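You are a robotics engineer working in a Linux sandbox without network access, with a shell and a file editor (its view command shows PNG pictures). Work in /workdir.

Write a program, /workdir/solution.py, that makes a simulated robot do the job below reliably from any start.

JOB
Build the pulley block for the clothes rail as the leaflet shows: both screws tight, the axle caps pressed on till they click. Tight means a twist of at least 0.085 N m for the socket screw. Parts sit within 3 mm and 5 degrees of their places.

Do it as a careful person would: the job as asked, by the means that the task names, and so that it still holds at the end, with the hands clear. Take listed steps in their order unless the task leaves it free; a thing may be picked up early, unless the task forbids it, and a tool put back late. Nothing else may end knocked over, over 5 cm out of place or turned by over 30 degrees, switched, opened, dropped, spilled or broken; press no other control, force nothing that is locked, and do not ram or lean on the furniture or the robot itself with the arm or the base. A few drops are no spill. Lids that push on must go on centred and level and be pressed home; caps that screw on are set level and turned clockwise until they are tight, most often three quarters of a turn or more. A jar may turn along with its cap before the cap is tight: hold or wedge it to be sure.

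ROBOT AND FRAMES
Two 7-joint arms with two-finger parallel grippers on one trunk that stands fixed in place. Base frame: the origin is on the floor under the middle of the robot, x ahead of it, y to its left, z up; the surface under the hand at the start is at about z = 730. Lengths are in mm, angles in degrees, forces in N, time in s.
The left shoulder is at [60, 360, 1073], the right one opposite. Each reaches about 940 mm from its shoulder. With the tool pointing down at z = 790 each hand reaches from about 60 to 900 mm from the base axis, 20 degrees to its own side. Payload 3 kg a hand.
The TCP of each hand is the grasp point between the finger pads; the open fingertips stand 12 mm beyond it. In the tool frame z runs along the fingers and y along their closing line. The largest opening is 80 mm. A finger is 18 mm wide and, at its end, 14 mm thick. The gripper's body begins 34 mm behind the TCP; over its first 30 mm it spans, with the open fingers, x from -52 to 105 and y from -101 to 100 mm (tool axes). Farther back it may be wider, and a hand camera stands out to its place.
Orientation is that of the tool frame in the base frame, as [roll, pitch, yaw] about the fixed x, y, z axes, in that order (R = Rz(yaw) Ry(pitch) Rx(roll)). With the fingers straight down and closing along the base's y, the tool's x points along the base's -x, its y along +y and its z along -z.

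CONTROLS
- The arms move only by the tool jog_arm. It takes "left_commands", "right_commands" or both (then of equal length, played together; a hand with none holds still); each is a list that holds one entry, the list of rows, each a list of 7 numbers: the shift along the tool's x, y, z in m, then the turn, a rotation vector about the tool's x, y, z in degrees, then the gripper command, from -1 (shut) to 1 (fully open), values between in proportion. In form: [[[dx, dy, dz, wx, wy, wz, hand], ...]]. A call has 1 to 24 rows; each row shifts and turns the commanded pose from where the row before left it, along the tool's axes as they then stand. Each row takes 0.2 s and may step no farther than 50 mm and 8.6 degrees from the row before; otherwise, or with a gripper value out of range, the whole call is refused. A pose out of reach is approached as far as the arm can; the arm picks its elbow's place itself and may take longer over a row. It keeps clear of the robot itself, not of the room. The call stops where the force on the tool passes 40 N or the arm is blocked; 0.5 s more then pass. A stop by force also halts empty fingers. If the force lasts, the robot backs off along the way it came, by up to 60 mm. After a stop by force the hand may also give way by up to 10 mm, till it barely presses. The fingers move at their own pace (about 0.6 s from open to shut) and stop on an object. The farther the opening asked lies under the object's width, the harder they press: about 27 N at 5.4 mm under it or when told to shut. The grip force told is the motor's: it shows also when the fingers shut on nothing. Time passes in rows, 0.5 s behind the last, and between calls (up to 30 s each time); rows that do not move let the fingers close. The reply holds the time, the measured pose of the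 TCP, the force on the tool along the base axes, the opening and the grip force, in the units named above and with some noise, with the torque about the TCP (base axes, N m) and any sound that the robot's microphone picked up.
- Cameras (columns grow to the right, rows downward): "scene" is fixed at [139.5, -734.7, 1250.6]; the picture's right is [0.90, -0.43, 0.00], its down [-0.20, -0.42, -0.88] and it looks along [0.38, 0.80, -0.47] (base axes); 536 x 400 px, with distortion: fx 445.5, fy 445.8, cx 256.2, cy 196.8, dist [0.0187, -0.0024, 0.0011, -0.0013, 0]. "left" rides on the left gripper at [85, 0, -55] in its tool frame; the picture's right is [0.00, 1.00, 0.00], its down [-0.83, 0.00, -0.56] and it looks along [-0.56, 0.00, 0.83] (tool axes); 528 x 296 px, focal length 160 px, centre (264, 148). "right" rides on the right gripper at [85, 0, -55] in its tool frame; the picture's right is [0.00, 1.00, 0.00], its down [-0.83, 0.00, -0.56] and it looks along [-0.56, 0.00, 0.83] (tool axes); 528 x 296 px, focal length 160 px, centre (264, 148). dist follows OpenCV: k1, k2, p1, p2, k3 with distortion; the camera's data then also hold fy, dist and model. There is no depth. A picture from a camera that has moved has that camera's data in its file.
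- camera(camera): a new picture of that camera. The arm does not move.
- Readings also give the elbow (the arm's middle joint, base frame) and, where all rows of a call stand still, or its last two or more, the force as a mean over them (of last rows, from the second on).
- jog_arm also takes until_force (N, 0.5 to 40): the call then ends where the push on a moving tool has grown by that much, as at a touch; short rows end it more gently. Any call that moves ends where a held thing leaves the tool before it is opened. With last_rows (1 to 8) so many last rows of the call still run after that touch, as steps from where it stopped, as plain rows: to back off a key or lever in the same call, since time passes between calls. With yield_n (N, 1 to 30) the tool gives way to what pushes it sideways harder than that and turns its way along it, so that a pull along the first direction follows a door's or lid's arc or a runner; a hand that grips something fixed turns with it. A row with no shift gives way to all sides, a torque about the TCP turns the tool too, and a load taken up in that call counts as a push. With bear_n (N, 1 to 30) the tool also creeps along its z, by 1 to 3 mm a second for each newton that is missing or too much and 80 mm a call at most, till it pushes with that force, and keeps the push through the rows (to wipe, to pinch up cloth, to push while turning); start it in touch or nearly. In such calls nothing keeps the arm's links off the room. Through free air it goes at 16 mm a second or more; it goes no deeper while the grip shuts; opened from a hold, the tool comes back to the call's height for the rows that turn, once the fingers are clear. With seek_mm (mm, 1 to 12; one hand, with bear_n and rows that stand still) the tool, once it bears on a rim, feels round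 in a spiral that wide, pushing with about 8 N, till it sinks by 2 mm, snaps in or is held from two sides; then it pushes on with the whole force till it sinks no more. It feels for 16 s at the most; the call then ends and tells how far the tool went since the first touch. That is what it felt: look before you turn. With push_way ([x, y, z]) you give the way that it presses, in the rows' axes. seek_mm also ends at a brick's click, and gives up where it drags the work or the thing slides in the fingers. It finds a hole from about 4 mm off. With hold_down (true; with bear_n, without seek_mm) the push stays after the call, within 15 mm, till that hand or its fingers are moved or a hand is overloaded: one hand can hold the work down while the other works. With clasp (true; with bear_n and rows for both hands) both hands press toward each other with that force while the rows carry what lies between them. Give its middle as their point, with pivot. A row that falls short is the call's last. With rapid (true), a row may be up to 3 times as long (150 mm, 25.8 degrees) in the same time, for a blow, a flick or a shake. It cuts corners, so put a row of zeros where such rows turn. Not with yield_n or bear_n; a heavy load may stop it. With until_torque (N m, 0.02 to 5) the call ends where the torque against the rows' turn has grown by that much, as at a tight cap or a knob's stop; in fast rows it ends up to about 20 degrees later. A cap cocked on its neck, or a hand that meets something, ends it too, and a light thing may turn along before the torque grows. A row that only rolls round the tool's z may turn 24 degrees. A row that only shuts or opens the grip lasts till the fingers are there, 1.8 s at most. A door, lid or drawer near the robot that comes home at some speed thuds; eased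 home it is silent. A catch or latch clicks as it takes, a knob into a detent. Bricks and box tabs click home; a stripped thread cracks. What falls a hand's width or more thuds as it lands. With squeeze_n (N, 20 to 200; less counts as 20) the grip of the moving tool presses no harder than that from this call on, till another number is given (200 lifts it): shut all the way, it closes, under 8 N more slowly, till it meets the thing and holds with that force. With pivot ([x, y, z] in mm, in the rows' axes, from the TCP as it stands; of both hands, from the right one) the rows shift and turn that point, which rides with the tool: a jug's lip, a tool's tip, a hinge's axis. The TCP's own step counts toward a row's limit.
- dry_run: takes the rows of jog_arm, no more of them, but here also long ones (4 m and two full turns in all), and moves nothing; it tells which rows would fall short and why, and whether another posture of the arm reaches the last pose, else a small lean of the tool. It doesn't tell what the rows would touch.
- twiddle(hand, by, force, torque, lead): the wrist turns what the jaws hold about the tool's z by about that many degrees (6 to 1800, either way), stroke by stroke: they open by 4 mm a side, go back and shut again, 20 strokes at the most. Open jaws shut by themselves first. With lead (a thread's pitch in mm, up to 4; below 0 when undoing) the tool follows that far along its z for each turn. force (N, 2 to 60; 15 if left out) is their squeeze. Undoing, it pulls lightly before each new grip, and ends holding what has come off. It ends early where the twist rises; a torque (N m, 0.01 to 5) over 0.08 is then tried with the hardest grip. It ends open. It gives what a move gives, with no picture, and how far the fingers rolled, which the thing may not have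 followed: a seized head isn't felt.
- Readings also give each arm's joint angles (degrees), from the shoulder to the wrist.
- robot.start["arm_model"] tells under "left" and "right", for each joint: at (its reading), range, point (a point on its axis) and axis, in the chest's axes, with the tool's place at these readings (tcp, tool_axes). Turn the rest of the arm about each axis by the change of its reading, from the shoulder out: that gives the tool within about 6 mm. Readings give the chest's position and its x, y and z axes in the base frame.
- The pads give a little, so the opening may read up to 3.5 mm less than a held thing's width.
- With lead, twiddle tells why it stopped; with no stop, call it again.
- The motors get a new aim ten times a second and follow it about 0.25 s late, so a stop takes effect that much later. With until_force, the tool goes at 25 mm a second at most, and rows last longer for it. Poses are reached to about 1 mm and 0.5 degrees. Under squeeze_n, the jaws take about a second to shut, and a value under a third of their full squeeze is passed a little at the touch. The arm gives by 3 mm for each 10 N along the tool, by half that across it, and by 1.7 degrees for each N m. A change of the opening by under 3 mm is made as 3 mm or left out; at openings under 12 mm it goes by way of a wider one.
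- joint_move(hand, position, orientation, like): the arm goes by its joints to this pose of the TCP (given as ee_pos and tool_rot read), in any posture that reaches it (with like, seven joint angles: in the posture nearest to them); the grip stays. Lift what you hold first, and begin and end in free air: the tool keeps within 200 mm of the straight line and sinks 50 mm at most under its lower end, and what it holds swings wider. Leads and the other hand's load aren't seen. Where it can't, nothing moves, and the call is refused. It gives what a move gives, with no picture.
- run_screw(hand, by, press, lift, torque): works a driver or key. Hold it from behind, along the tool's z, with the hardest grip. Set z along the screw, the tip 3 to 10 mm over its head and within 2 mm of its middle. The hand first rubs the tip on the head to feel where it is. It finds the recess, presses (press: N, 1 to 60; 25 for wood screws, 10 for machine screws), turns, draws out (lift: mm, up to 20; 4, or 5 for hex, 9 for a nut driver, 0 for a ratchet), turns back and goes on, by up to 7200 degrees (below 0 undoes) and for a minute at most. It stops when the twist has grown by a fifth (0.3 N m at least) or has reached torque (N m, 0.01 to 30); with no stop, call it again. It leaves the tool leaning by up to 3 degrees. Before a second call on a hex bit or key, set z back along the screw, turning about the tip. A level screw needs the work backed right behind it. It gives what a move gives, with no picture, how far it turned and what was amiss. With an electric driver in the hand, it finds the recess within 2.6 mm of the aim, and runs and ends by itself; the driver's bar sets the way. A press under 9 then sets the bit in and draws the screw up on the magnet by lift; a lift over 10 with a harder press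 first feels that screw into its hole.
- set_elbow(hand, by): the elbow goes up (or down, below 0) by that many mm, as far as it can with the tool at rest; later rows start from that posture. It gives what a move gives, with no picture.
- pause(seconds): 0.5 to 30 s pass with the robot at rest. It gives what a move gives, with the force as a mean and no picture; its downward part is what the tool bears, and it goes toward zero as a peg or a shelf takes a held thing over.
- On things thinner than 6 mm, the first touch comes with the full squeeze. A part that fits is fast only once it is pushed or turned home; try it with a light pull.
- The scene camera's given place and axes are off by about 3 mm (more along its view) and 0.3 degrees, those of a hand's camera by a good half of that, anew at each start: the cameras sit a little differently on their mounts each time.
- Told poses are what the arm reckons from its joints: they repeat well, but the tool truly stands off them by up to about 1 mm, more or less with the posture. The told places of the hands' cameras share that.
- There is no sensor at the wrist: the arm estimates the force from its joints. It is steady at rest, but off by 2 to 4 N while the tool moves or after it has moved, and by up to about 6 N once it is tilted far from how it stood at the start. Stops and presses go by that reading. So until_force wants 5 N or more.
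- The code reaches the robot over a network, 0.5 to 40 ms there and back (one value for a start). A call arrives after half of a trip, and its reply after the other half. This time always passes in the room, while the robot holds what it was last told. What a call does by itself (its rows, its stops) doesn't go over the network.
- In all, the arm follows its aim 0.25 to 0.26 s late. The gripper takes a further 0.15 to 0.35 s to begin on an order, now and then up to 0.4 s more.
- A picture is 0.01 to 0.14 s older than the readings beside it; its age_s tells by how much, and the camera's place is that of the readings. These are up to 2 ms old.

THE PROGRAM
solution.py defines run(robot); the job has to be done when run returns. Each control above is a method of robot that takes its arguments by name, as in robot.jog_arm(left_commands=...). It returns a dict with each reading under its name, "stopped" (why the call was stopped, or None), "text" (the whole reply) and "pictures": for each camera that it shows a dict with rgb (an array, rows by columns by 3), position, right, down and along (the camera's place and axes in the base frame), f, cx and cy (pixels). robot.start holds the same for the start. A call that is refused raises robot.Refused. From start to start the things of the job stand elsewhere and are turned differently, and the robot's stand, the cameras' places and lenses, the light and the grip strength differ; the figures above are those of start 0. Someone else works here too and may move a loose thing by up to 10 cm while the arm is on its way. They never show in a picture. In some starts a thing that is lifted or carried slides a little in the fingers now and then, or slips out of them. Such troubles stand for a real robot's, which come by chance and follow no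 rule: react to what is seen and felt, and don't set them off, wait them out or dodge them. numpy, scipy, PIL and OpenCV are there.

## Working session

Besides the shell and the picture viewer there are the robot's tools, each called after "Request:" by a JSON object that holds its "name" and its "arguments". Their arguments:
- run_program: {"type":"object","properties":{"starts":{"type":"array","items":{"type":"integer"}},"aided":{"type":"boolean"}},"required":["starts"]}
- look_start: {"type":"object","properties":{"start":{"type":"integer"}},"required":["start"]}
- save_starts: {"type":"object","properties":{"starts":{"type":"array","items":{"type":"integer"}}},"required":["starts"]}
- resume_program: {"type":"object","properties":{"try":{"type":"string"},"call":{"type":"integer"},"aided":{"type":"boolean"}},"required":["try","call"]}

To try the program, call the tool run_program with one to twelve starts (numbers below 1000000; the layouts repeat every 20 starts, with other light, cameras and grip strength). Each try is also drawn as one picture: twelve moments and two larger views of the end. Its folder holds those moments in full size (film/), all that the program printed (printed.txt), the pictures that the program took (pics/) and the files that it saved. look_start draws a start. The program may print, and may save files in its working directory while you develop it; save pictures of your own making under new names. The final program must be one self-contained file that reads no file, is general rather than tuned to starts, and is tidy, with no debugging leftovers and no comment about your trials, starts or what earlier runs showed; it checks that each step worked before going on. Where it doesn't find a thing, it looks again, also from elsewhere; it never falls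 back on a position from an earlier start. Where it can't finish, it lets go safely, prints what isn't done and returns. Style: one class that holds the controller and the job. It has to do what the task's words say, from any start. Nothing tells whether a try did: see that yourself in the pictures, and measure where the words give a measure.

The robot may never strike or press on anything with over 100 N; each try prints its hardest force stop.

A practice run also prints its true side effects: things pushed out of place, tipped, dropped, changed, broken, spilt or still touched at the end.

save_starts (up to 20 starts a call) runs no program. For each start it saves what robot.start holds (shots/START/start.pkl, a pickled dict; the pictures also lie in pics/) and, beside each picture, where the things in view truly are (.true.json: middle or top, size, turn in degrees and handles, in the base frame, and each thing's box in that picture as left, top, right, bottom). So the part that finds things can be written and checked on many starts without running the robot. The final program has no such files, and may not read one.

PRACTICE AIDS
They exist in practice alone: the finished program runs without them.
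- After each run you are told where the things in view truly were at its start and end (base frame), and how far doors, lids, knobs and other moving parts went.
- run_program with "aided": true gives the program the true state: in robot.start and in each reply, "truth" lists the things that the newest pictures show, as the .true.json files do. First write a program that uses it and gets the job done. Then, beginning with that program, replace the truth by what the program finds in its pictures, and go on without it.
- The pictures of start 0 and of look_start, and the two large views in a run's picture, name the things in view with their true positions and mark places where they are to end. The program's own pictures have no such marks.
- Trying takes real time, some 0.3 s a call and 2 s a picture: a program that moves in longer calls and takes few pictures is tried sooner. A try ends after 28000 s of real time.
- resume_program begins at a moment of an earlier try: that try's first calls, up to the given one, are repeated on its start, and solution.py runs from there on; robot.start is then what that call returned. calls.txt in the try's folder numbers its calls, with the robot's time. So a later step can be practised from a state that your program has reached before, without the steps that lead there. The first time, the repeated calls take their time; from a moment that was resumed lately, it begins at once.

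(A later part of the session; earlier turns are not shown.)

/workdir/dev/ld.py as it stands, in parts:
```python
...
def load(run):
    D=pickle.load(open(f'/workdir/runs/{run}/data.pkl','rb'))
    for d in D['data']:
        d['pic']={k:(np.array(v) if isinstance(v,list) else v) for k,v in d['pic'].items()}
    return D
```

```bash
cd /workdir/dev; cat p_shapes.py p_hand.py p_bench.py; cat x_flip.py; cat x_drill3.py; cat sm.sh lg.sh
```

```text
def attitudes(leans, step=20, turn=360):
    return [pose(yaw=yaw, pitch=lean) for lean in leans for yaw in (range(0, turn, step) if lean % 180 else [0])]


def part(name, colour, solids, holes, **facts):
    """A thing that the robot handles.

    rests and leans: how it may lie on level and on uneven ground; grip: the height on its axis at which
    it is held; width: what the fingers span there; spins: the yaws of the hand on it; turns: the yaws in
    which it fits; stands: whether it keeps upright by itself; two_ended: whether either end may be up;
    tip: the radius and the height of a thin end; pocketed: whether its seat is a pocket;
    clear and sure: the share of its edges that a picture has to show in a seat and elsewhere;
    play: how far from its seat it may seem to be.
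    """
    usual = dict(middle=(0, 0, 0), round=True, spins=range(0, 360, 15), turns=range(0, 360, 15), stands=True, two_ended=False, tip=None,
                 pocketed=False, clear=0.35, sure=0.42, play=3.5)
    return shape(solids, holes, name=name, colour=colour, **{**usual, **facts})


def sheave(name, colour, radius):
    return part(name, colour, [disc(radius, (5.7, 7.5)), disc(radius, (-7.5, -5.7)), disc(radius - 6, (-5.7, 5.7))],
                [disc(8.2, (-7.5, 7.5))], rests=attitudes([0]) + attitudes([90], 15, 180), leans=attitudes([15, 30, 48], 30),
                grip=1.5, width=2 * radius, two_ended=True)


PLATE = slab((-26, 26), (-87, 91), (-6, 6), 14)
AXLE_HOLES = [disc(5.2, (-6, 6), y=25), disc(5.2, (-6, 6), y=-25)]
LOWER_CHEEK = part('lower cheek', 'black', [PLATE],
                   AXLE_HOLES + [disc(3, (-6, 2), y=71), disc(3, (-6, 2), y=-65), disc(10.5, (2, 6), y=-65),
                                 slab((-15.3, 15.3), (55.3, 87.5), (2, 6))], spacing=2, round=False)
UPPER_CHEEK = part('upper cheek', 'wood', [PLATE], AXLE_HOLES + [disc(3.3, (-6, 6), y=71), disc(3.3, (-6, 6), y=-65)],
                   rests=[pose(yaw=yaw) for yaw in range(-88, 89, 4)],
                   leans=[pose((0, 0, 0), yaw, *tilt) for yaw in range(-48, 49, 6) for size in (12, 30, -12, -30) for tilt in ((size, 0), (0, size))]
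                   + [pose(yaw=yaw, pitch=pitch) for yaw in range(-12, 13, 6) for pitch in (48, 66, -48, -66)],
                   spacing=2, round=False, grip=-2, width=52, spins=(90, 270), turns=[0], sure=0.35)
AXLE = part('axle', 'steel', [disc(5, (-22, 22)), disc(4, (-23, 23))], [], rests=attitudes([0, 90], 10, 180), leans=attitudes([40, 55, 72], 15),
            grip=10, width=10, stands=False, two_ended=True, play=2.5)
SCREW = part('socket screw', 'steel', [disc(3, (-23, 17)), disc(5, (17, 23))], [disc(2.6, (19, 23))],
             rests=attitudes([0, 87, 180], 10), leans=attitudes([40, 55, 70, 105, 120, 135], 15), grip=19.3, width=10, stands=False,
             tip=(3, -22), clear=0.33, play=4.5)
BUSH = part('flanged bush', 'yellow', [disc(12, (-8.75, -6.75)), disc(8, (-6.75, 8.75))], [disc(5.2, (-8.75, 8.75))],
            rests=attitudes([0, 104, 180]), leans=attitudes([20, 40, 75, 140], 30), grip=2.25, width=16)
LARGE_SHEAVE = sheave('large sheave', 'white', 25)
SMALL_SHEAVE = sheave('small sheave', 'red', 20)
SPACER = part('spacer', 'blue', [disc(9.8, (-11, 11))], [disc(3.3, (-11, 11))], rests=attitudes([0]) + attitudes([90], 15, 180),
              leans=attitudes([25, 60], 30), grip=5, width=19.6, two_ended=True, pocketed=True, play=2.5)
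CAP = part('axle cap', 'black', [disc(9.3, (-6.5, 4.5)), disc(8, (4.5, 6.5))], [disc(5, (-6.5, 3))],
           rests=attitudes([0, 90, 180]), leans=attitudes([30, 60, 120, 150], 30), grip=2, width=18.6, sure=0.5)
EYE = part('hanging eye', 'blue', [slab((-15, 15), (-15, 15), (-11, 11)), disc(15, (-3.5, 3.5), y=32.5)],
           [disc(3.3, (-11, 11)), disc(8, (-3.5, 3.5), y=32.5)],
           rests=[pose(yaw=yaw, pitch=pitch) for yaw in range(0, 360, 15) for pitch in (0, 90)],
           leans=[pose(yaw=yaw, roll=roll) for yaw in range(0, 360, 15) for roll in (-17, 20)],
           middle=(0, 11, 0), round=False, grip=6, width=30, spins=range(0, 360, 90), turns=[0], pocketed=True, play=2.5)
DRIVER = part('hex screwdriver', 'yellow', [disc(13.2, (-26.5, 35)), disc(10.8, (35, 40)), disc(2.2, (-98, -26.5))], [],
              rests=attitudes([90], 10), leans=attitudes([60, 74, 103, 114], 10), grip=10, width=27, spins=np.arange(22.5, 360, 45),
              stands=False, tip=(2.4, -96.3), play=8)
DRIVER_TIP = (0, 0, -98)

# The bench's frame has its origin on the floor under the middle between the lower cheek's axle holes.
FIXTURES = Record(solids=np.array(
    [slab((-215, 155), (-289, 291), (TABLE, BOARD)),
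     slab((-39, 39), (-45, 46), (BOARD, 748)), slab((-9, 9), (-96, 100), (BOARD, 748)), slab((82, 114), (-72, 75), (BOARD, 752)),
     slab((-95, -10), (153, 179), (BOARD, 762)), slab((-45, 35), (-177, -151), (BOARD, 762)), slab((50, 80), (-269, -239), (BOARD, 790))]
    + [slab((178 + (z - TABLE) / 2, 330), (-340, 340), (z, z + 5)) for z in range(TABLE, 995, 5)]))
CHEEKS = [(LOWER_CHEEK, (0, 0, 748)), (UPPER_CHEEK, (98, 0, 758))]
DRIVER_HOME = (65, -254, 844)
RACKED = [(AXLE, (-25, 166, 769)), (AXLE, (-80, 166, 769)), (SCREW, (-30, -164, 769)), (SCREW, (20, -164, 769)), (DRIVER, DRIVER_HOME)]
LOOSE = [EYE, LARGE_SHEAVE, SMALL_SHEAVE, SPACER, BUSH, BUSH, CAP, CAP]
STACK = [(AXLE, (0, 25, 769)), (AXLE, (0, -25, 769)), (BUSH, (0, 25, 762.75)), (BUSH, (0, -25, 762.75)),
         (LARGE_SHEAVE, (0, 25, 763.5)), (SMALL_SHEAVE, (0, -25, 763.5)), (EYE, (0, 71, 761)), (SPACER, (0, -65, 761))]
COVER_SEAT = (0, 0, 778)
SCREW_SEATS = [(0, 71, 772.5), (0, -65, 772.5)]
CAP_SEATS = [(0, 25, 792), (0, -25, 792)]
TIGHT_HEAD = 790
SIDES = {'left': 1, 'right': -1}
SHOULDERS = {'left': (60, 360), 'right': (60, -360)}
DOWN = np.diag([-1.0, 1, -1, 1])
CAMERA_IN_HAND = (85, 0, -55)
FLANGE_IN_HAND = (0, 0, -207)
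FINGERTIP = 12


def tool_pose(position, yaw=0, pitch=0, roll=0):
    """The pose of a hand. Without turns it points down with its camera toward the robot; pitch raises the camera."""
    return pose(position, yaw, pitch, roll) @ DOWN


def raised(place, height):
    return nudged(place, [0, 0, height, 0, 0, 0])


def hop(count):
    """A small step aside for a repeated try; the steps fill a growing disc."""
    return 0.65 * count ** 0.5 * np.array([np.cos(2.4 * count), np.sin(2.4 * count), 0, 0, 0, 0])


def reach_to(hand, point):
    return np.hypot(*(point[:2] - SHOULDERS[hand]))


def easy_yaw(hand, point):
    """The yaw at a point that leaves the wrist in the middle of its range."""
    return heading_of(point[:2] - SHOULDERS[hand]) - 45 * SIDES[hand]


def tool_angles(hand, tool):
    """Yaw, pitch and roll of a hand, the yaw counted on through the wrist's range."""
    axes = tool @ DOWN
    yaw, pitch, roll = np.degrees(np.arctan2([axes[1, 0], -axes[2, 0], axes[2, 1]], [axes[0, 0], np.hypot(*axes[:2, 0]), axes[2, 2]]))
    easy = easy_yaw(hand, tool[:3, 3])
    return np.array([easy + (yaw - easy + 180) % 360 - 180, pitch, roll])


def box_points(x, y, z, spacing):
    axes = [np.linspace(low, high, int(np.ceil((high - low) / spacing)) + 1) for low, high in (x, y, z)]
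    points = np.stack(np.meshgrid(*axes), -1).reshape(-1, 3)
    return points[((points == points.min(0)) | (points == points.max(0))).any(1)]


GRIPPER = np.vstack([box_points((-25, 25), (-104, 104), (-110, -32), 9), box_points((-54, -20), (-27, 27), (-82, -42), 8),
                     box_points((20, 108), (-20, 20), (-102, -46), 8), box_points((-36, 36), (-94, 94), (-152, -106), 12),
                     *(outline(disc(radius, (z, z)), 12)[0] for radius, z in
                       [(48, -98), (48, -125), (48, -150), (48, -175), (110, -190), (110, -230), (110, -270)])])


def hand_points(shut, opened):
    """Points all over a hand whose fingers travel between two openings."""
    finger = np.vstack([box_points((-9, 9), (shut / 2, opened / 2 + 14), (-10, 12), 4),
                        box_points((-11, 11), (shut / 2, opened / 2 + 26), (-34, -10), 6)])
    return np.vstack([GRIPPER, finger, finger * [1, -1, 1]])


def clearance(terrain, points, place):
    """How far the points of something at a pose are above the terrain."""
    points = carry(place, points)
    return (points[:, 2] - heights_at(terrain, points)).min()


def widened(terrain, margin):
    return cv2.dilate(terrain, np.ones((2 * margin + 1, 2 * margin + 1)))


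def room_on(free):
    """For each cell of a terrain, how far it is from the nearest one that is not free."""
    return distance_transform_edt(free[::4, ::4]).repeat(4, 0).repeat(4, 1) * 4
def match_bench(view):
    """The bench's frame, from the dark and the light cheek side by side in a picture; None if they are not in it."""
    xs, ys = np.meshgrid(np.arange(250, 900, 2.0), np.arange(-450, 450, 2.0), indexing='ij')
    area = np.stack([xs, ys, 0 * xs + 759], -1)
    spots = pixels(view, carry(np.linalg.inv(view.camera), area))
    plan, clear = np.log(sample(view.image.mean(2), spots) + 6), sample(view.clear, spots) > 0.99
    plan[~clear] = np.median(plan[clear])
    plan -= cv2.blur(plan, (41, 41))
    window, yaws, scores = grid(110, 2).reshape(111, 111, 3), range(-45, 46, 3), []
    for yaw in yaws:
        local = carry(pose(yaw=-yaw), window) + [49, 0, 0]
        masks = [np.float32(distance(body, local - [*home[:2], 0]) < 0) for body, home in CHEEKS]
        dark, light = (cv2.filter2D(np.clip(plan, -0.3, 0.3), -1, mask / mask.sum()) for mask in masks)
        scores.append(light - dark)
    scores = np.array(scores)
    for _ in range(4):
        turn, row, column = np.unravel_index(np.argmax(scores), scores.shape)
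        scores[:, np.linalg.norm(area - area[row, column], axis=2) < 40] = -1
        frame = pose([*area[row, column, :2], 0], yaws[turn]) @ pose((-49, 0, 0))
        frame = nudged(frame, fit_edges([(view, body) for body, _ in CHEEKS],
                                        lambda change: [np.linalg.inv(view.camera) @ nudged(frame, change) @ pose(home) for _, home in CHEEKS],
                                        [5, 5, 0, 0, 0, 3], (3, 2, 1)))
        match_bench.score = min(edge_support([view], body, frame @ pose(home))[0][0] for body, home in CHEEKS); match_bench.n = _  # DEV
        if all(edge_support([view], body, frame @ pose(home))[0][0] > 0.48 for body, home in CHEEKS):
            return frame
    return None


def fit_mount(views, frame):
    """How a camera is off its told pose, and the bench's frame, from pictures of the cheeks."""
    def poses(values):
        return [nudged(frame, [*values[6:8], 0, 0, 0, values[8]]) @ pose(CHEEKS[0][1]),
                nudged(frame, [*values[9:12], 0, 0, values[12]]) @ pose(CHEEKS[1][1])]

    def relative(values):
        return [np.linalg.inv(view.told @ nudged(np.eye(4), values[:6])) @ place for view in views for place in poses(values)]

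    values = fit_edges([(view, body) for view in views for body, _ in CHEEKS], relative,
                       [2, 2, 2, 0.2, 0.2, 0.2, 3, 3, 1, 3, 3, 0.1, 1], (6, 4, 3, 2, 1, 0.7, 0.7))
    return nudged(np.eye(4), values[:6]), raised(poses(values)[0], -CHEEKS[0][1][2])
LIMIT = 2000
PulleyBuilder.ATTEMPTS = 7
def MAIN(b):
    prepare = b.prepare
    def flip():
        prepare()
        for axle in [t for t in b.things if t.body is AXLE]:
            axle.goal = axle.home
            try:
                views = b.find(axle); b.take(axle, b.ways_aside(axle), views)
                b.held.racked = False; b.held.hold = b.held.hold @ pose(pitch=180); b.let_go()
            except RuntimeError as e: print('drill', e); b.let_go()
            b.persist('drill rack', b.fit, AXLE, axle.home)
        for axle in [t for t in b.things if t.body is AXLE]: axle.goal = axle.overview = None
    b.prepare = flip
    b.tighten = lambda seat: None
    b.overlook = lambda thing: None
    b.build()
LIMIT = 2000
PulleyBuilder.ATTEMPTS = 9
DROPS = 3
POOL = ['axle', 'socket screw', 'hex screwdriver']
def MAIN(b):
    rng = np.random.default_rng(int(b.robot.start['pictures']['scene']['rgb'].sum()))
    plan = list(rng.choice(POOL, DROPS, replace=False)); b.log('DRILL', plan); print('drill', *plan)
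    jog = b.jog
    def drop(rows, **options):
        name = b.held and b.held.thing.body.name
        if name in plan and not options and len(rows) > 2 and np.abs(np.array(rows)[:, :2]).sum() > 40 and rng.random() < 0.8:
            plan.remove(name); k = int(rng.integers(0, min(len(rows), 21))); held = b.held
            b.log('DROP', name, k, len(rows))
            rows = [list(r) for r in rows[:k + 3]]
            for r in rows[k:]: r[6] = min(80, held.width + 16)
            b.held = None; jog(rows); jog([[0] * 6 + [min(80, held.width + 16)]]); 
            b.opening[b.hand] = min(80, held.width + 16)
            held.thing.near = carry(b.tool() @ held.hold, held.thing.body.middle)
            held.thing.near[2] = heights_at(b.terrain(), held.thing.near) + 8
            raise RuntimeError(f'DRILL the {name} slipped')
        return jog(rows, **options)
    b.jog = drop
    b.build()
for k in "$@"; do echo $k; done | xargs -P2 -I{} sh -c 'NOCLICK=1 timeout 280 python3 smoke.py {} > /tmp/s{}.txt 2>&1'; for k in "$@"; do echo == $k; tail -4 /tmp/s$k.txt; grep -E "PUT_ASIDE|ways" /tmp/smoke$k/log.txt | sed -n '/PUT_ASIDE/,$p' | awk '{printf "%s ", ($3=="ways") ? $4 : $5 $6}'; echo; done
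#!/bin/bash
# lg.sh RUN FROM TO
awk -v a=$2 -v b=$3 '$1>=a && $1<=b' /workdir/runs/$1/log.txt | grep -v -E "  pic |dry_run" | sed -e "s/[a-z]* joints allow[^]]*\]//; s/{'bear_n': 8}/B/; s/{'until_force': \([0-9]*\)}/U\1/; s/HELD truth-est/H/; s/truth-est/T/; s/  */ /g; s/jog //; s/stopped in row.*/STOP/; s/stops so far.*//; s/ Mz [-0-9.]* / /; s/array//g; s/ lean 0 / /; s/ [0-9.]*s$//; s/\[ /[/g" | cut -c1-${4:-170}
```

```bash
cd /workdir/runs; ls | tail -14; for r in 034_start266 034_start268; do echo == $r; grep -n -E "through|refus|Refus" $r/printed.txt | head -5; grep -n -E "through" $r/log.txt | head -2; done
```

```text
033_start262
033_start263
034_start264
034_start265
034_start266
034_start267
034_start268
034_start269
034_start270
034_start271
034_start272
034_start273
034_start274
034_start275
== 034_start266
3:Trying to drill rack: the left hand did not get through
323: 198  269.8 SNAG RuntimeError('the left hand did not get through')
== 034_start268
8:Trying to cap an axle: the left hand did not get through
862: 519  902.9 SNAG RuntimeError('the left hand did not get through')
```

```bash
cd /workdir/runs; sed -n 305,330p 034_start266/log.txt | grep -v "  pic " | cut -c1-330; echo; sed -n 848,868p 034_start268/log.txt | grep -v "  pic " | cut -c1-330
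```

```text
 191  259.9   jog l 11 {'until_force': 6} [366.6 239.3 754.3] [-96.6   0.1   0.1] F [0.7, 1.0, 3.5] Mz 0.29 w 8.6 HELD truth-est [ 0.4 -0.  -0. ] tilt 90 yaw -8 
 192  261.0   jog l 2  [366.6 239.3 754.3] [-96.6   0.1   0.1] F [0.3, 1.2, 2.4] Mz 0.28 w 18.6  
 192  261.0 FIND left axle
 193  261.9   jog l 2  [365.6 239.2 785.9] [-96.6   0.    0.1] F [-0.6, 1.1, -1.2] Mz -0.18 w 18.6  
 194  263.7   jog l 6  [380.5 207.2 799.9] [-66.4  -0.1  -0.1] F [-0.1, 0.7, -0.6] Mz 0.04 w 18.6  
 196  265.5   jog l 12  [391.9 227.9 799.3] [-25.1  -0.6  -0.3] F [-1.1, -0.8, 0.9] Mz -0.1 w 18.6  left hand out of reach, approached as far as the arm can: row 6 (row 6: joint 6, 7 at its end (1 is at the sho
 197  266.2   jog l 3  [390.6 229.  807. ] [-25.2  -0.6  -0.3] F [0.3, 0.0, 0.0] Mz -0.17 w 18.6  left hand out of reach, approached as far as the arm can: row 1 (row 1: joint 6, 7 at its end (1 is at the sho
 198  266.2   joint_move {'stopped': None, 'clock': 269.8, 'left_ee_pos': [419.3, 219.9, 1050.4], 'left_tool_rot': [179.9, -0.2, 180.0], 'left_contact_force': [0.2, 0.7, 0.0], 'left_moment': [0.29, -0.09, 0.07], 'left_width': 18.6, 'left_finger_force': 0.1, 'left_joint angles': [21.3, -27.1, 0.0, 149.2, -0.1, 58.1, 21.3], 'left_
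left_ee_pos: [419.3, 219.9, 1050.4]
left_tool_rot: [179.9, -0.2, 180.0]
left_contact_force: [0.2, 0.7, 0.0]
left_moment: [0.29, -0.09, 0.07]
left_width: 18.6
left_finger_force: 0.1
left_joint angles: [21.3, -27.1, 0.0, 149.2, -0.1, 58.1, 21.3]
left_elbow: [-6.0, 385.9, 1391.8]
right_ee_
 198  269.8 SNAG RuntimeError('the left hand did not get through')
 198  269.8 FIT left axle (-80, 166, 769)
 198  269.8 FIND left axle
 199  272.6   jog l 11  [381.6 207.1 799.9] [-66.5  -0.2   0.2] F [-0.6, -0.4, -0.2] Mz 0.14 w 18.6  
 201  275.9   jog l 14  [335.6 224.6 799.4] [-156.6    0.3    0.2] F [-0.3, 0.6, -0.8] Mz 0.13 w 18.6  
 202  275.9     recognise 2 axle [369.9 237.7 746.6] moved  lean 90 share 0.41 merit 2.0 [(90, 1.8), (90, 1.4), (90, 0.6)] truth-est [-2.9  1.3  0.4] tilt 90 yaw -7 0.4s

 515  894.6 FIND left axle
 516  895.5   jog l 1  [421.5 247.4 814.1] [-86.7 -33.1   1.2] F [-1.7, -2.0, 0.9] Mz 0.07 w 18.6  
 517  896.2   jog l 8  [421.5 247.5 814. ] [-86.7 -33.1   1.1] F [-1.7, -2.0, 0.8] Mz 0.05 w 18.6  left hand out of reach, approached as far as the arm can: row 1 (row 1: joint 6, 7 at its end (1 is at the sho
 518  896.9   jog l 3  [420.1 246.1 831.3] [-86.5 -33.    1.7] F [-0.2, -2.9, 0.7] Mz -0.01 w 18.6  left hand out of reach, approached as far as the arm can: row 1 (row 1: joint 6, 7 at its end (1 is at the sho
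 519  896.9   joint_move {'stopped': None, 'clock': 902.9, 'left_ee_pos': [419.8, 219.3, 1050.0], 'left_tool_rot': [179.9, 0.0, 179.7], 'left_contact_force': [-0.2, 0.5, 0.1], 'left_moment': [-0.54, -0.28, -0.11], 'left_width': 18.6, 'left_finger_force': 0.1, 'left_joint angles': [13.2, -27.3, 7.8, 149.2, 4.1, 58.0, 17.8], 'left
left_ee_pos: [419.8, 219.3, 1050.0]
left_tool_rot: [179.9, 0.0, 179.7]
left_contact_force: [-0.2, 0.5, 0.1]
left_moment: [-0.54, -0.28, -0.11]
left_width: 18.6
left_finger_force: 0.1
left_joint angles: [13.2, -27.3, 7.8, 149.2, 4.1, 58.0, 17.8]
left_elbow: [-13.1, 366.1, 1391.0]
right_e
 519  902.9 SNAG RuntimeError('the left hand did not get through')
 520  905.5   jog l 10  [328.7 450.1 998.9] [ 0.2 -0.  -0. ] F [-0.4, 1.2, 0.0] Mz 0.16 w 18.6  
 520  905.5 END cpu 107
```

```bash
cd /workdir/runs; for r in 034_start266 034_start268 034_start267; do echo == $r; cut -c1-260 $r/printed.txt | head -24; done
```

```text
== 034_start266
Trying to drill rack: it found no way there; nothing moved
Trying to drill rack: it found no way there; nothing moved
Trying to drill rack: the left hand did not get through
Trying to drill rack: the axle is no longer where it was
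Trying to drill rack: the hand finds no room at the axle
Trying to drill rack: the axle is no longer where it was
Trying to drill rack: the hand finds no room at the axle
Trying to fit the axle: the hand finds no room at the axle
Trying to fit the axle: the hand finds no room at the axle
Trying to fit the axle: the hand finds no room at the axle
Trying to fit the axle: the fingers closed to 0 mm on the axle
Trying to fit the axle: the hand finds no room at the axle
Trying to fit the axle: the hand finds no room at the axle
Trying to fit the axle: the hand finds no room at the axle
Not done: fit the axle; fit the axle; fit the flanged bush; fit the flanged bush; fit the large sheave; fit the small sheave; fit the hanging eye; fit the spacer; fit the upper cheek; insert a screw; insert a screw; run a screw in; run a screw in; tighten a sc
== 034_start268
Trying to fit the flanged bush: the flanged bush slipped from the fingers
Trying to cap an axle: the cap does not click on this end of the axle
Trying to cap an axle: the axle is no longer where it was
Trying to cap an axle: the axle slipped from the fingers
Trying to cap an axle: it found no way there; nothing moved
Trying to cap an axle: it found no way there; nothing moved
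Trying to cap an axle: it found no way there; nothing moved
Trying to cap an axle: the left hand did not get through
Not done: cap an axle; cap an axle
== 034_start267
Trying to drill rack: the axle does not go into its seat
Trying to fit the hanging eye: the fingers closed to 0 mm on the hanging eye
Trying to cap an axle: the cap does not click on this end of the axle
Trying to cap an axle: the axle is not in its seat
Trying to cap an axle: the axle is not in its seat
Trying to cap an axle: the hand finds no room at the axle
Trying to cap an axle: the hand met something on its way down
Trying to cap an axle: the hand finds no room at the axle
Trying to cap an axle: the hand finds no room at the axle
Not done: cap an axle; cap an axle
```

```bash
cd /workdir/runs; grep -n "no way there" 034_start266/log.txt | head -1;  n=$(grep -n "no way there" 034_start266/log.txt | head -1 | cut -d: -f1); sed -n $((n-16)),$((n+8))p 034_start266/log.txt | grep -v "  pic " | sed -e 's/left hand out of reach, approached as far as the arm can/OOR/' | cut -c1-250; echo;  n=$(grep -n "no way there" 034_start268/log.txt | head -1 | cut -d: -f1); sed -n $((n-14)),$((n+3))p 034_start268/log.txt | grep -v "  pic " | sed -e 's/left hand out of reach, approached as far as the arm can/OOR/' | cut -c1-250
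```

```text
190: 107  189.4 SNAG Refused('it found no way there; nothing moved')
  98  177.6     recognise 2 axle [362.6 238.5 747.3] moved  lean 90 share 0.48 merit 3.2 [(90, 3.2), (90, 3.0), (90, 2.9)] truth-est [ 2.4 -0.5 -0.3] tilt 90 yaw -6 0.4s
  98  177.6 TAKE left axle  
  99  177.6   dry_run {'stopped': None, 'every row is in reach': ''} every row is in reach
 100  181.9   jog l 14  [367.7 256.5 789. ] [-105.5  -30.1    0. ] F [0.3, -0.8, -0.3] Mz -0.01 w 22.0  
 101  181.9     confirm 1 axle [361.9 238.8 747.4] moved [-0.7  0.4  0.1] lean 90 share 0.48 merit 1.8  truth-est [ 3.1 -0.8 -0.4] tilt 90 yaw -6 0.0s
 101  181.9     confirm 3 axle [362.5 238.5 747.5] moved [-0.1  0.1  0.2] lean 90 share 0.49 merit 3.9  truth-est [ 2.5 -0.5 -0.5] tilt 90 yaw -6 0.0s
 102  184.1   jog l 8 {'until_force': 7} [367.2 255.9 757.5] [-105.5  -30.     0. ] F [0.9, 0.6, 1.9] Mz 0.24 w 22.0  
 103  185.4   jog l 2  [367.2 255.9 757.4] [-105.5  -30.     0. ] F [0.9, 0.8, 1.8] Mz 0.25 w 8.7  
 103  185.4   ways 54 ('cost 53', array([-105.6,  -30. ,    0. ]), array([-105.,   60.,    0.]), 'lean 0')
 103  185.4 INSERT left 
 103  185.4 SIGHT left   
 104  186.3   jog l 2  [367.1 256.1 792.4] [-105.4  -30.     0. ] F [-1.0, 0.6, -0.6] Mz -0.03 w 8.7 HELD truth-est [-0.3  0.3 -0.3] tilt 90 yaw -16 
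 105  188.7   jog l 18  [405.8 203.7 817.1] [-105.2   15.9    0.8] F [-0.1, 0.6, -0.5] Mz 0.02 w 8.7 HELD truth-est [ 0.3  0.5 -0.1] tilt 136 yaw 13 OOR: row 9 (row 9: joint 5, 6 at its end (1 is at the sho
 106  189.4   jog l 3  [405.3 204.9 824.4] [-105.    15.7    1.4] F [1.2, -0.3, 1.0] Mz -0.03 w 8.7 HELD truth-est [-0.3  0.4  0.5] tilt 136 yaw 13 OOR: row 1 (row 1: joint 5, 6 at its end (1 is at the sho
 107  189.4 SNAG Refused('it found no way there; nothing moved')
 107  189.4 FIT left axle (-80, 166, 769)
 107  189.4 SET_DOWN left 
 108  190.2   jog l 24  [404.  200.4 824.9] [-102.5   14.2    2.1] F [-0.6, 0.7, -0.1] Mz -0.01 w 8.7 HELD truth-est [-0.4  0.5 -0.1] tilt 134 yaw 14 OOR: row 1 (row 1: joint 5, 6 at its end (1 is at the sho
 109  191.0   jog l 1  [404.  200.6 825. ] [-102.5   14.2    2.1] F [-0.6, 0.7, 0.0] Mz -0.01 w 8.7 HELD truth-est [ 0.6  0.3 -0.2] tilt 134 yaw 14 
 110  191.7   jog l 3  [403.8 202.2 832.1] [-102.3   14.     2.6] F [0.4, -0.1, 0.3] Mz -0.14 w 8.7 HELD truth-est [-0.3  0.8 -0.3] tilt 134 yaw 14 OOR: row 1 (row 1: joint 5, 6 at its end (1 is at the sho
 111  191.7 SNAG Refused('it found no way there; nothing moved')
 111  191.7 FIT left axle (-80, 166, 769)
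 111  191.7 SET_DOWN left 

 497  869.8   dry_run {'stopped': None, 'every row is in reach': ''} every row is in reach
 498  874.7   jog l 15  [363.6 138.4 797.9] [ 27.3 -35.2   0.1] F [0.6, 1.4, 0.8] Mz 0.08 w 21.1  
 499  874.7     confirm 1 axle [381.5 145.2 747.2] moved [ 0.3 -2.  -0. ] lean 90 share 0.57 merit 2.7  truth-est [ 0.5  0.8 -0.2] tilt 90 yaw 117 0.0s
 499  874.7     confirm 3 axle [382.1 145.7 746.8] moved [ 0.9 -1.5 -0.4] lean 90 share 0.62 merit 6.5  truth-est [-0.1  0.3  0.2] tilt 90 yaw 117 0.1s
 500  875.6   jog l 1  [365.2 137.6 798.2] [ 27.3 -35.2   0.1] F [0.6, 1.5, 0.5] Mz 0.03 w 21.1  
 501  878.3   jog l 11 {'until_force': 7} [364.8 136.7 757.2] [ 27.3 -35.2   0.1] F [-1.4, 1.9, 1.2] Mz 0.25 w 21.1  
 502  879.6   jog l 2  [364.7 136.9 757.5] [ 27.6 -34.9   0.2] F [-1.1, 2.7, 1.1] Mz -0.02 w 8.6  
 502  879.6   ways 54 ('cost 66', array([ 27.6, -35. ,   0. ]), array([-15.,  55.,  -0.]), 'lean 0')
 502  879.6 INSERT left 
 502  879.6 SIGHT left   
 503  880.5   jog l 2  [364.9 138.1 798.3] [ 27.5 -34.9   0.2] F [0.5, 3.3, 0.1] Mz -0.07 w 8.6 HELD truth-est [-0.2 -0.2  0. ] tilt 90 yaw 118 
 504  882.1   jog l 20  [385.8 143.6 806.5] [ 17.5 -13.8  -0.1] F [-0.5, 1.7, -0.9] Mz -0.02 w 8.6 HELD truth-est [-0.6  0.1 -0.9] tilt 111 yaw 104 OOR: row 5 (row 5: joint 3, 5 at its end (1 is at the sho
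 505  883.2   jog l 3  [386.1 143.3 886.7] [ 17.6 -13.7  -0. ] F [-1.6, 0.7, 0.7] Mz -0.02 w 8.6 HELD truth-est [ 0.1  0.3 -1. ] tilt 111 yaw 104 
 506  883.2 SNAG Refused('it found no way there; nothing moved')
 506  883.2 FIT left axle (0, 25, 769)
 506  883.2 SET_DOWN left 
 507  885.6   jog l 24  [410.4 178.9 851.7] [-21.9 -21.2   1.1] F [-0.6, 0.1, 0.0] Mz -0.08 w 8.6 HELD truth-est [ 0.1 -0.1 -1.1] tilt 104 yaw 66 OOR: row 8 (row 8: joint 3, 5 at its end (1 is at the sho
```

```bash
cd /workdir; python3 - <<'E'
import pickle,glob,numpy as np
s=pickle.load(open(glob.glob('shots/*/start.pkl')[0],'rb'))
m=s['arm_model']['left']
for k,v in m.items(): print(k, np.round(v,2).tolist() if not isinstance(v,str) else v)
E
```

```text
at [3.36, -20.87, 4.15, 143.52, 1.72, 57.35, 6.21]
range [[-164.0, 164.0], [-99.0, 99.0], [-164.0, 164.0], [6.0, 174.0], [-164.0, 164.0], [-33.0, 179.0], [-209.0, 119.0]]
point [[60.0, 360.0, 0.0], [60.0, 360.0, 0.0], [-52.4, 366.6, 295.3], [24.0, 356.1, 324.6], [389.3, 313.3, 186.6], [389.3, 313.3, 186.6], [476.7, 303.7, 79.6]]
axis [[0.0, 0.0, -1.0], [0.06, 1.0, 0.0], [0.36, -0.02, -0.93], [0.13, 0.99, 0.03], [-0.84, 0.09, 0.54], [0.11, 0.99, 0.0], [0.0, -0.0, 1.0]]Traceback (most recent call last):
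  File "<stdin>", line 4, in <module>
    return _wrapfunc(a, 'round', decimals=decimals, out=out)
    return _wrapit(obj, method, *args, **kwds)
    result = getattr(arr, method)(*args, **kwds)
numpy._core._exceptions._UFuncOutputCastingError: Cannot cast ufunc 'multiply' output from dtype('float64') to dtype('bool') with casting rule 'same_kind'
```

```bash
cd /workdir/runs; for b in 024 025 026 027 029 032; do for r in ${b}_start*; do s=$(grep -E "slipped" $r/printed.txt | sed -e 's/.*: the //; s/ slipped.*//' | tr '\n' ','); [ -n "$s" ] && echo "$r $s $(tail -1 $r/printed.txt | cut -c1-30)"; done; done
```

```text
024_start146 axle,hanging eye,hanging eye,spacer, Not done: tighten a screw; tig
024_start148 axle,hanging eye, The pulley block is built.
024_start152 flanged bush,small sheave,hanging eye, The pulley block is built.
024_start154 spacer,spacer, The pulley block is built.
025_start157 upper cheek, The pulley block is built.
025_start158 hanging eye, The pulley block is built.
025_start159 flanged bush,axle cap, 
025_start160 small sheave, Not done: insert a screw; run 
025_start161 flanged bush, The pulley block is built.
025_start166 hex screwdriver, The pulley block is built.
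026_start169 hanging eye, The pulley block is built.
026_start171 hanging eye, The pulley block is built.
026_start178 axle, The pulley block is built.
026_start179 large sheave, The pulley block is built.
027_start186 upper cheek,upper cheek, 
027_start187 flanged bush, The pulley block is built.
029_start204 hanging eye, The pulley block is built.
029_start207 upper cheek, The pulley block is built.
029_start209 axle,large sheave,large sheave, The pulley block is built.
029_start213 flanged bush, The pulley block is built.
029_start214 hanging eye, The pulley block is built.
032_start243 large sheave, The pulley block is built.
032_start245 spacer,hex screwdriver, The pulley block is built.
```

```bash
cd /workdir/dev; n=$(grep -n "PUT_ASIDE" ../runs/034_start267/log.txt | tail -1 | awk '{print $2}'); grep -n -E "INSERT|SNAG|PUT_ASIDE" ../runs/034_start267/log.txt | tail -14 | cut -c1-120
```

```text
715: 468  685.5 INSERT right 
748: 489  718.0 INSERT right 
827: 549  892.1 INSERT right 
852: 566  916.7 PUT_ASIDE right axle cap
874: 580  937.4 PUT_ASIDE right axle
914: 606  980.5 INSERT left 
943: 626 1013.0 INSERT left 
968: 642 1036.8 SNAG RuntimeError('the axle is not in its seat')
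986: 651 1049.5 INSERT left 
1067: 706 1130.1 SNAG RuntimeError('the axle is not in its seat')
1078: 710 1136.1 SNAG RuntimeError('the hand finds no room at the axle')
1132: 742 1209.0 SNAG RuntimeError('the hand met something on its way down')
1241: 817 1345.4 SNAG RuntimeError('the hand finds no room at the axle')
1352: 893 1492.3 SNAG RuntimeError('the hand finds no room at the axle')
```

```bash
cd /workdir/dev; sh lg.sh 034_start267 1013 1037 210 | head -30; echo; sh lg.sh 034_start267 1045 1075 190 | head -24
```

```text
(no output)
```

```bash
cd /workdir/dev; bash lg.sh 034_start267 626 642 210 | head -30; echo; bash lg.sh 034_start267 648 664 190 | head -24
```

```text
 626 1013.0 l 2 [446.8 114.7 795.6] [-74.9 0.1 -0. ] F [2.0, -0.8, 0.4] w 8.8 
 626 1013.0 ways 800 ('cost 1', ([-75., -0., 0.]), ([-75., -0., 0.]), 'lean 0')
 626 1013.0 INSERT left 
 626 1013.0 SIGHT left 
 627 1013.7 l 1 [446.4 114.6 823.6] [-74.9 -0. 0.1] F [0.2, -0.2, 0.1] w 8.8 H [-1.3 -0.1 0. ] tilt 0 yaw 108 
 628 1016.2 l 10 [526.5 -26.1 853.4] [-74.9 0. -0. ] F [0.2, -0.9, -0.4] w 8.8 H [-1.4 0.6 0.2] tilt 0 yaw 108 
 629 1016.2 sight axle tip [0.4 -0.1 -2. ] lean 0.5 share 0.69 T [-1.8 1. 2.2] tilt 0 yaw 108
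 629 1016.2 host [-0. 1.1 -0.2]
 630 1017.0 l 1 [525.9 -24.5 844.3] [-75.4 -0.4 -0. ] F [1.2, -3.3, 1.9] w 8.8 H [-2.2 1.6 2.3] tilt 1 yaw 108 
 631 1017.8 l 1 [526. -24.6 844.8] [-75.4 -0.5 -0. ] F [1.8, -3.9, 1.3] w 8.8 H [-2.3 1.7 2.8] tilt 1 yaw 108 
 632 1023.1 l 24 U6 [526.2 -24.6 820.8] [-75.4 -0.4 -0. ] F [1.4, -0.2, 1.3] w 8.8 H [-1.5 0.7 2.8] tilt 1 yaw 108 
 633 1028.4 l 24 U6 [526.1 -24.7 796.8] [-75.4 -0.5 -0. ] F [0.4, -1.9, 1.3] w 9.1 H [-1.4 -0.2 1.8] tilt 2 yaw 111 
 634 1029.1 l 1 U6 [526.2 -24.6 795.8] [-75.4 -0.5 -0. ] F [1.4, -0.7, 0.7] w 9.1 H [-1.5 -0.3 1.8] tilt 2 yaw 111 
 635 1030.2 l 2 [526.2 -24.5 795.8] [-75.4 -0.4 -0. ] F [2.4, -0.4, 0.6] w 19.0 
 635 1030.2 CHECK_SEATED left axle (0, 25, 769)
 636 1030.9 l 1 [526. -24.4 820.9] [-75.4 -0.5 -0. ] F [1.8, -1.9, -1.3] w 19.0 
 637 1032.0 l 3 [526.1 -24.3 820.4] [-75.4 -0.5 -0. ] F [1.7, -1.8, -1.7] w 19.0 
 638 1032.0 confirm 1 axle [526.7 -22.5 768.9] moved [0.3 3.4 -0.1] share 0.63 merit 2.4 T [-1.7 -2.5 0.1] tilt 1 yaw 111
 638 1032.0 FIND left axle
 639 1033.5 l 4 [538.5 -57.5 820.5] [-69.6 -0.1 -0. ] F [0.6, 0.3, 0.7] w 19.0 
 641 1036.8 l 14 [558.9 -12.2 820.7] [20.6 -0. 0.1] F [1.3, -1.9, -0.2] w 19.0 
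 642 1036.8 confirm 2 axle [526. -23. 768.7] moved [-0.4 2.9 -0.3] share 0.52 merit 2.5 T [-1. -2. 0.3] tilt 1 yaw 111
 642 1036.8 recognise 2 axle [524.9 -23.8 807. ] moved share 0.20 merit -2.0 [(90, -2.6), (90, -2.9), (90, -3.5)] T [0.1 -1.2 -38. ] tilt 1 yaw 111
 642 1036.8 SNAG RuntimeError('the axle is not in its seat')
 642 1036.8 FIT left axle (0, 25, 769)
 642 1036.8 FIND left axle

 648 1046.6 l 8 [526.8 -22.2 813.5] [-90. 0.2 -0. ] F [0.8, -1.8, 1.5] w 23.9 
 649 1046.6 confirm 1 axle [526.6 -22.8 768.6] moved [0.2 -0.4 -0.1] share 0.68 merit 2.9 T [-1.6 -2.2 0.4] tilt 1 yaw 111
 649 1046.6 confirm 3 axle [526.5 -22.5 768.5] moved [0.1 -0.1 -0.1] share 0.63 merit 4.5 T [-1.5 -2.5 0.5] tilt 1 yaw 111
 650 1048.2 l 5 U7 [526.6 -22.4 796.9] [-90.1 -0.2 0.1] F [0.7, -0.8, 0.5] w 23.9 
 651 1049.5 l 2 [526.2 -22.4 797. ] [-90.1 -0.2 0.1] F [-0.1, -1.6, 0.8] w 8.6 
 651 1049.5 ways 800 ('cost 7', ([-90., -0., 0.]), ([-90., -0., 0.]), 'lean 0')
 651 1049.5 INSERT left 
 651 1049.5 SIGHT left 
 652 1050.4 l 2 [526.2 -22.3 845. ] [-90.1 -0.2 0.1] F [2.5, -1.9, -0.7] w 8.3 H [-0.2 -1.6 0.3] tilt 1 yaw 110 
 653 1051.9 l 5 [526. -25.7 855.1] [-90.1 -0.2 0.1] F [1.3, -2.2, -0.4] w 8.3 H [-1. -2.2 -0.8] tilt 1 yaw 109 
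 654 1051.9 sight axle tip [1. -0.4 0. ] lean 0.1 share 0.68 T [-2.1 -1.7 -0.8] tilt 1 yaw 109
 654 1051.9 host [0.3 1.2 -0.3]
 655 1052.8 l 1 [526.1 -22.8 844.2] [-90.1 -0.2 0.1] F [2.0, -0.1, 1.0] w 8.3 H [-2.2 -1.6 -0.9] tilt 1 yaw 108 
 656 1053.5 l 1 [526.1 -23.6 844.3] [-90.1 -0.2 0.1] F [1.9, -0.3, 1.1] w 8.3 H [-2.2 -1.8 -1. ] tilt 1 yaw 108 
 657 1054.2 l 1 [526.1 -23.5 844.3] [-90.1 -0.2 0.1] F [2.0, -0.3, 1.1] w 8.3 H [-2.2 -1.9 -1. ] tilt 1 yaw 108 
 658 1057.2 l 24 U7 [525.5 -23.7 836. ] [-90.1 -0.2 0.1] F [0.9, -0.7, 1.2] w 8.3 H [-1.6 -1.7 -0.7] tilt 1 yaw 108 STOP
 659 1058.0 l 1 [525.5 -23.7 837.7] [-90.1 -0.2 0.1] F [1.9, -0.9, -0.4] w 8.3 H [-1.6 -1.7 -0.4] tilt 1 yaw 108 
 660 1058.7 l 1 [525.4 -23.9 838.6] [-90.6 -0.2 0.1] F [1.9, -1.8, 1.1] w 8.3 H [-1.5 -1.5 -0.3] tilt 1 yaw 107 
 661 1060.5 l 24 U7 [526.1 -23.8 835.9] [-90.6 -0.2 0.1] F [2.7, 0.2, 2.1] w 8.3 H [-2.2 -1.6 -0.6] tilt 1 yaw 107 STOP
 662 1061.3 l 1 [526.3 -23.6 838.3] [-90.6 -0.2 0.1] F [1.7, 1.1, -1.7] w 8.3 H [-2.4 -1.8 -1. ] tilt 1 yaw 106 
 663 1062.0 l 1 [524.2 -24.2 838.1] [-90.2 -0.3 -0.2] F [2.2, -0.7, 0.0] w 8.6 H [-2.1 -1.2 -0.8] tilt 1 yaw 106 
 664 1063.9 l 24 U7 [524.8 -24.4 836.2] [-90.2 -0.3 -0.2] F [1.5, -0.6, 0.1] w 8.6 H [-1.7 -1. -0.9] tilt 1 yaw 106 STOP
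```

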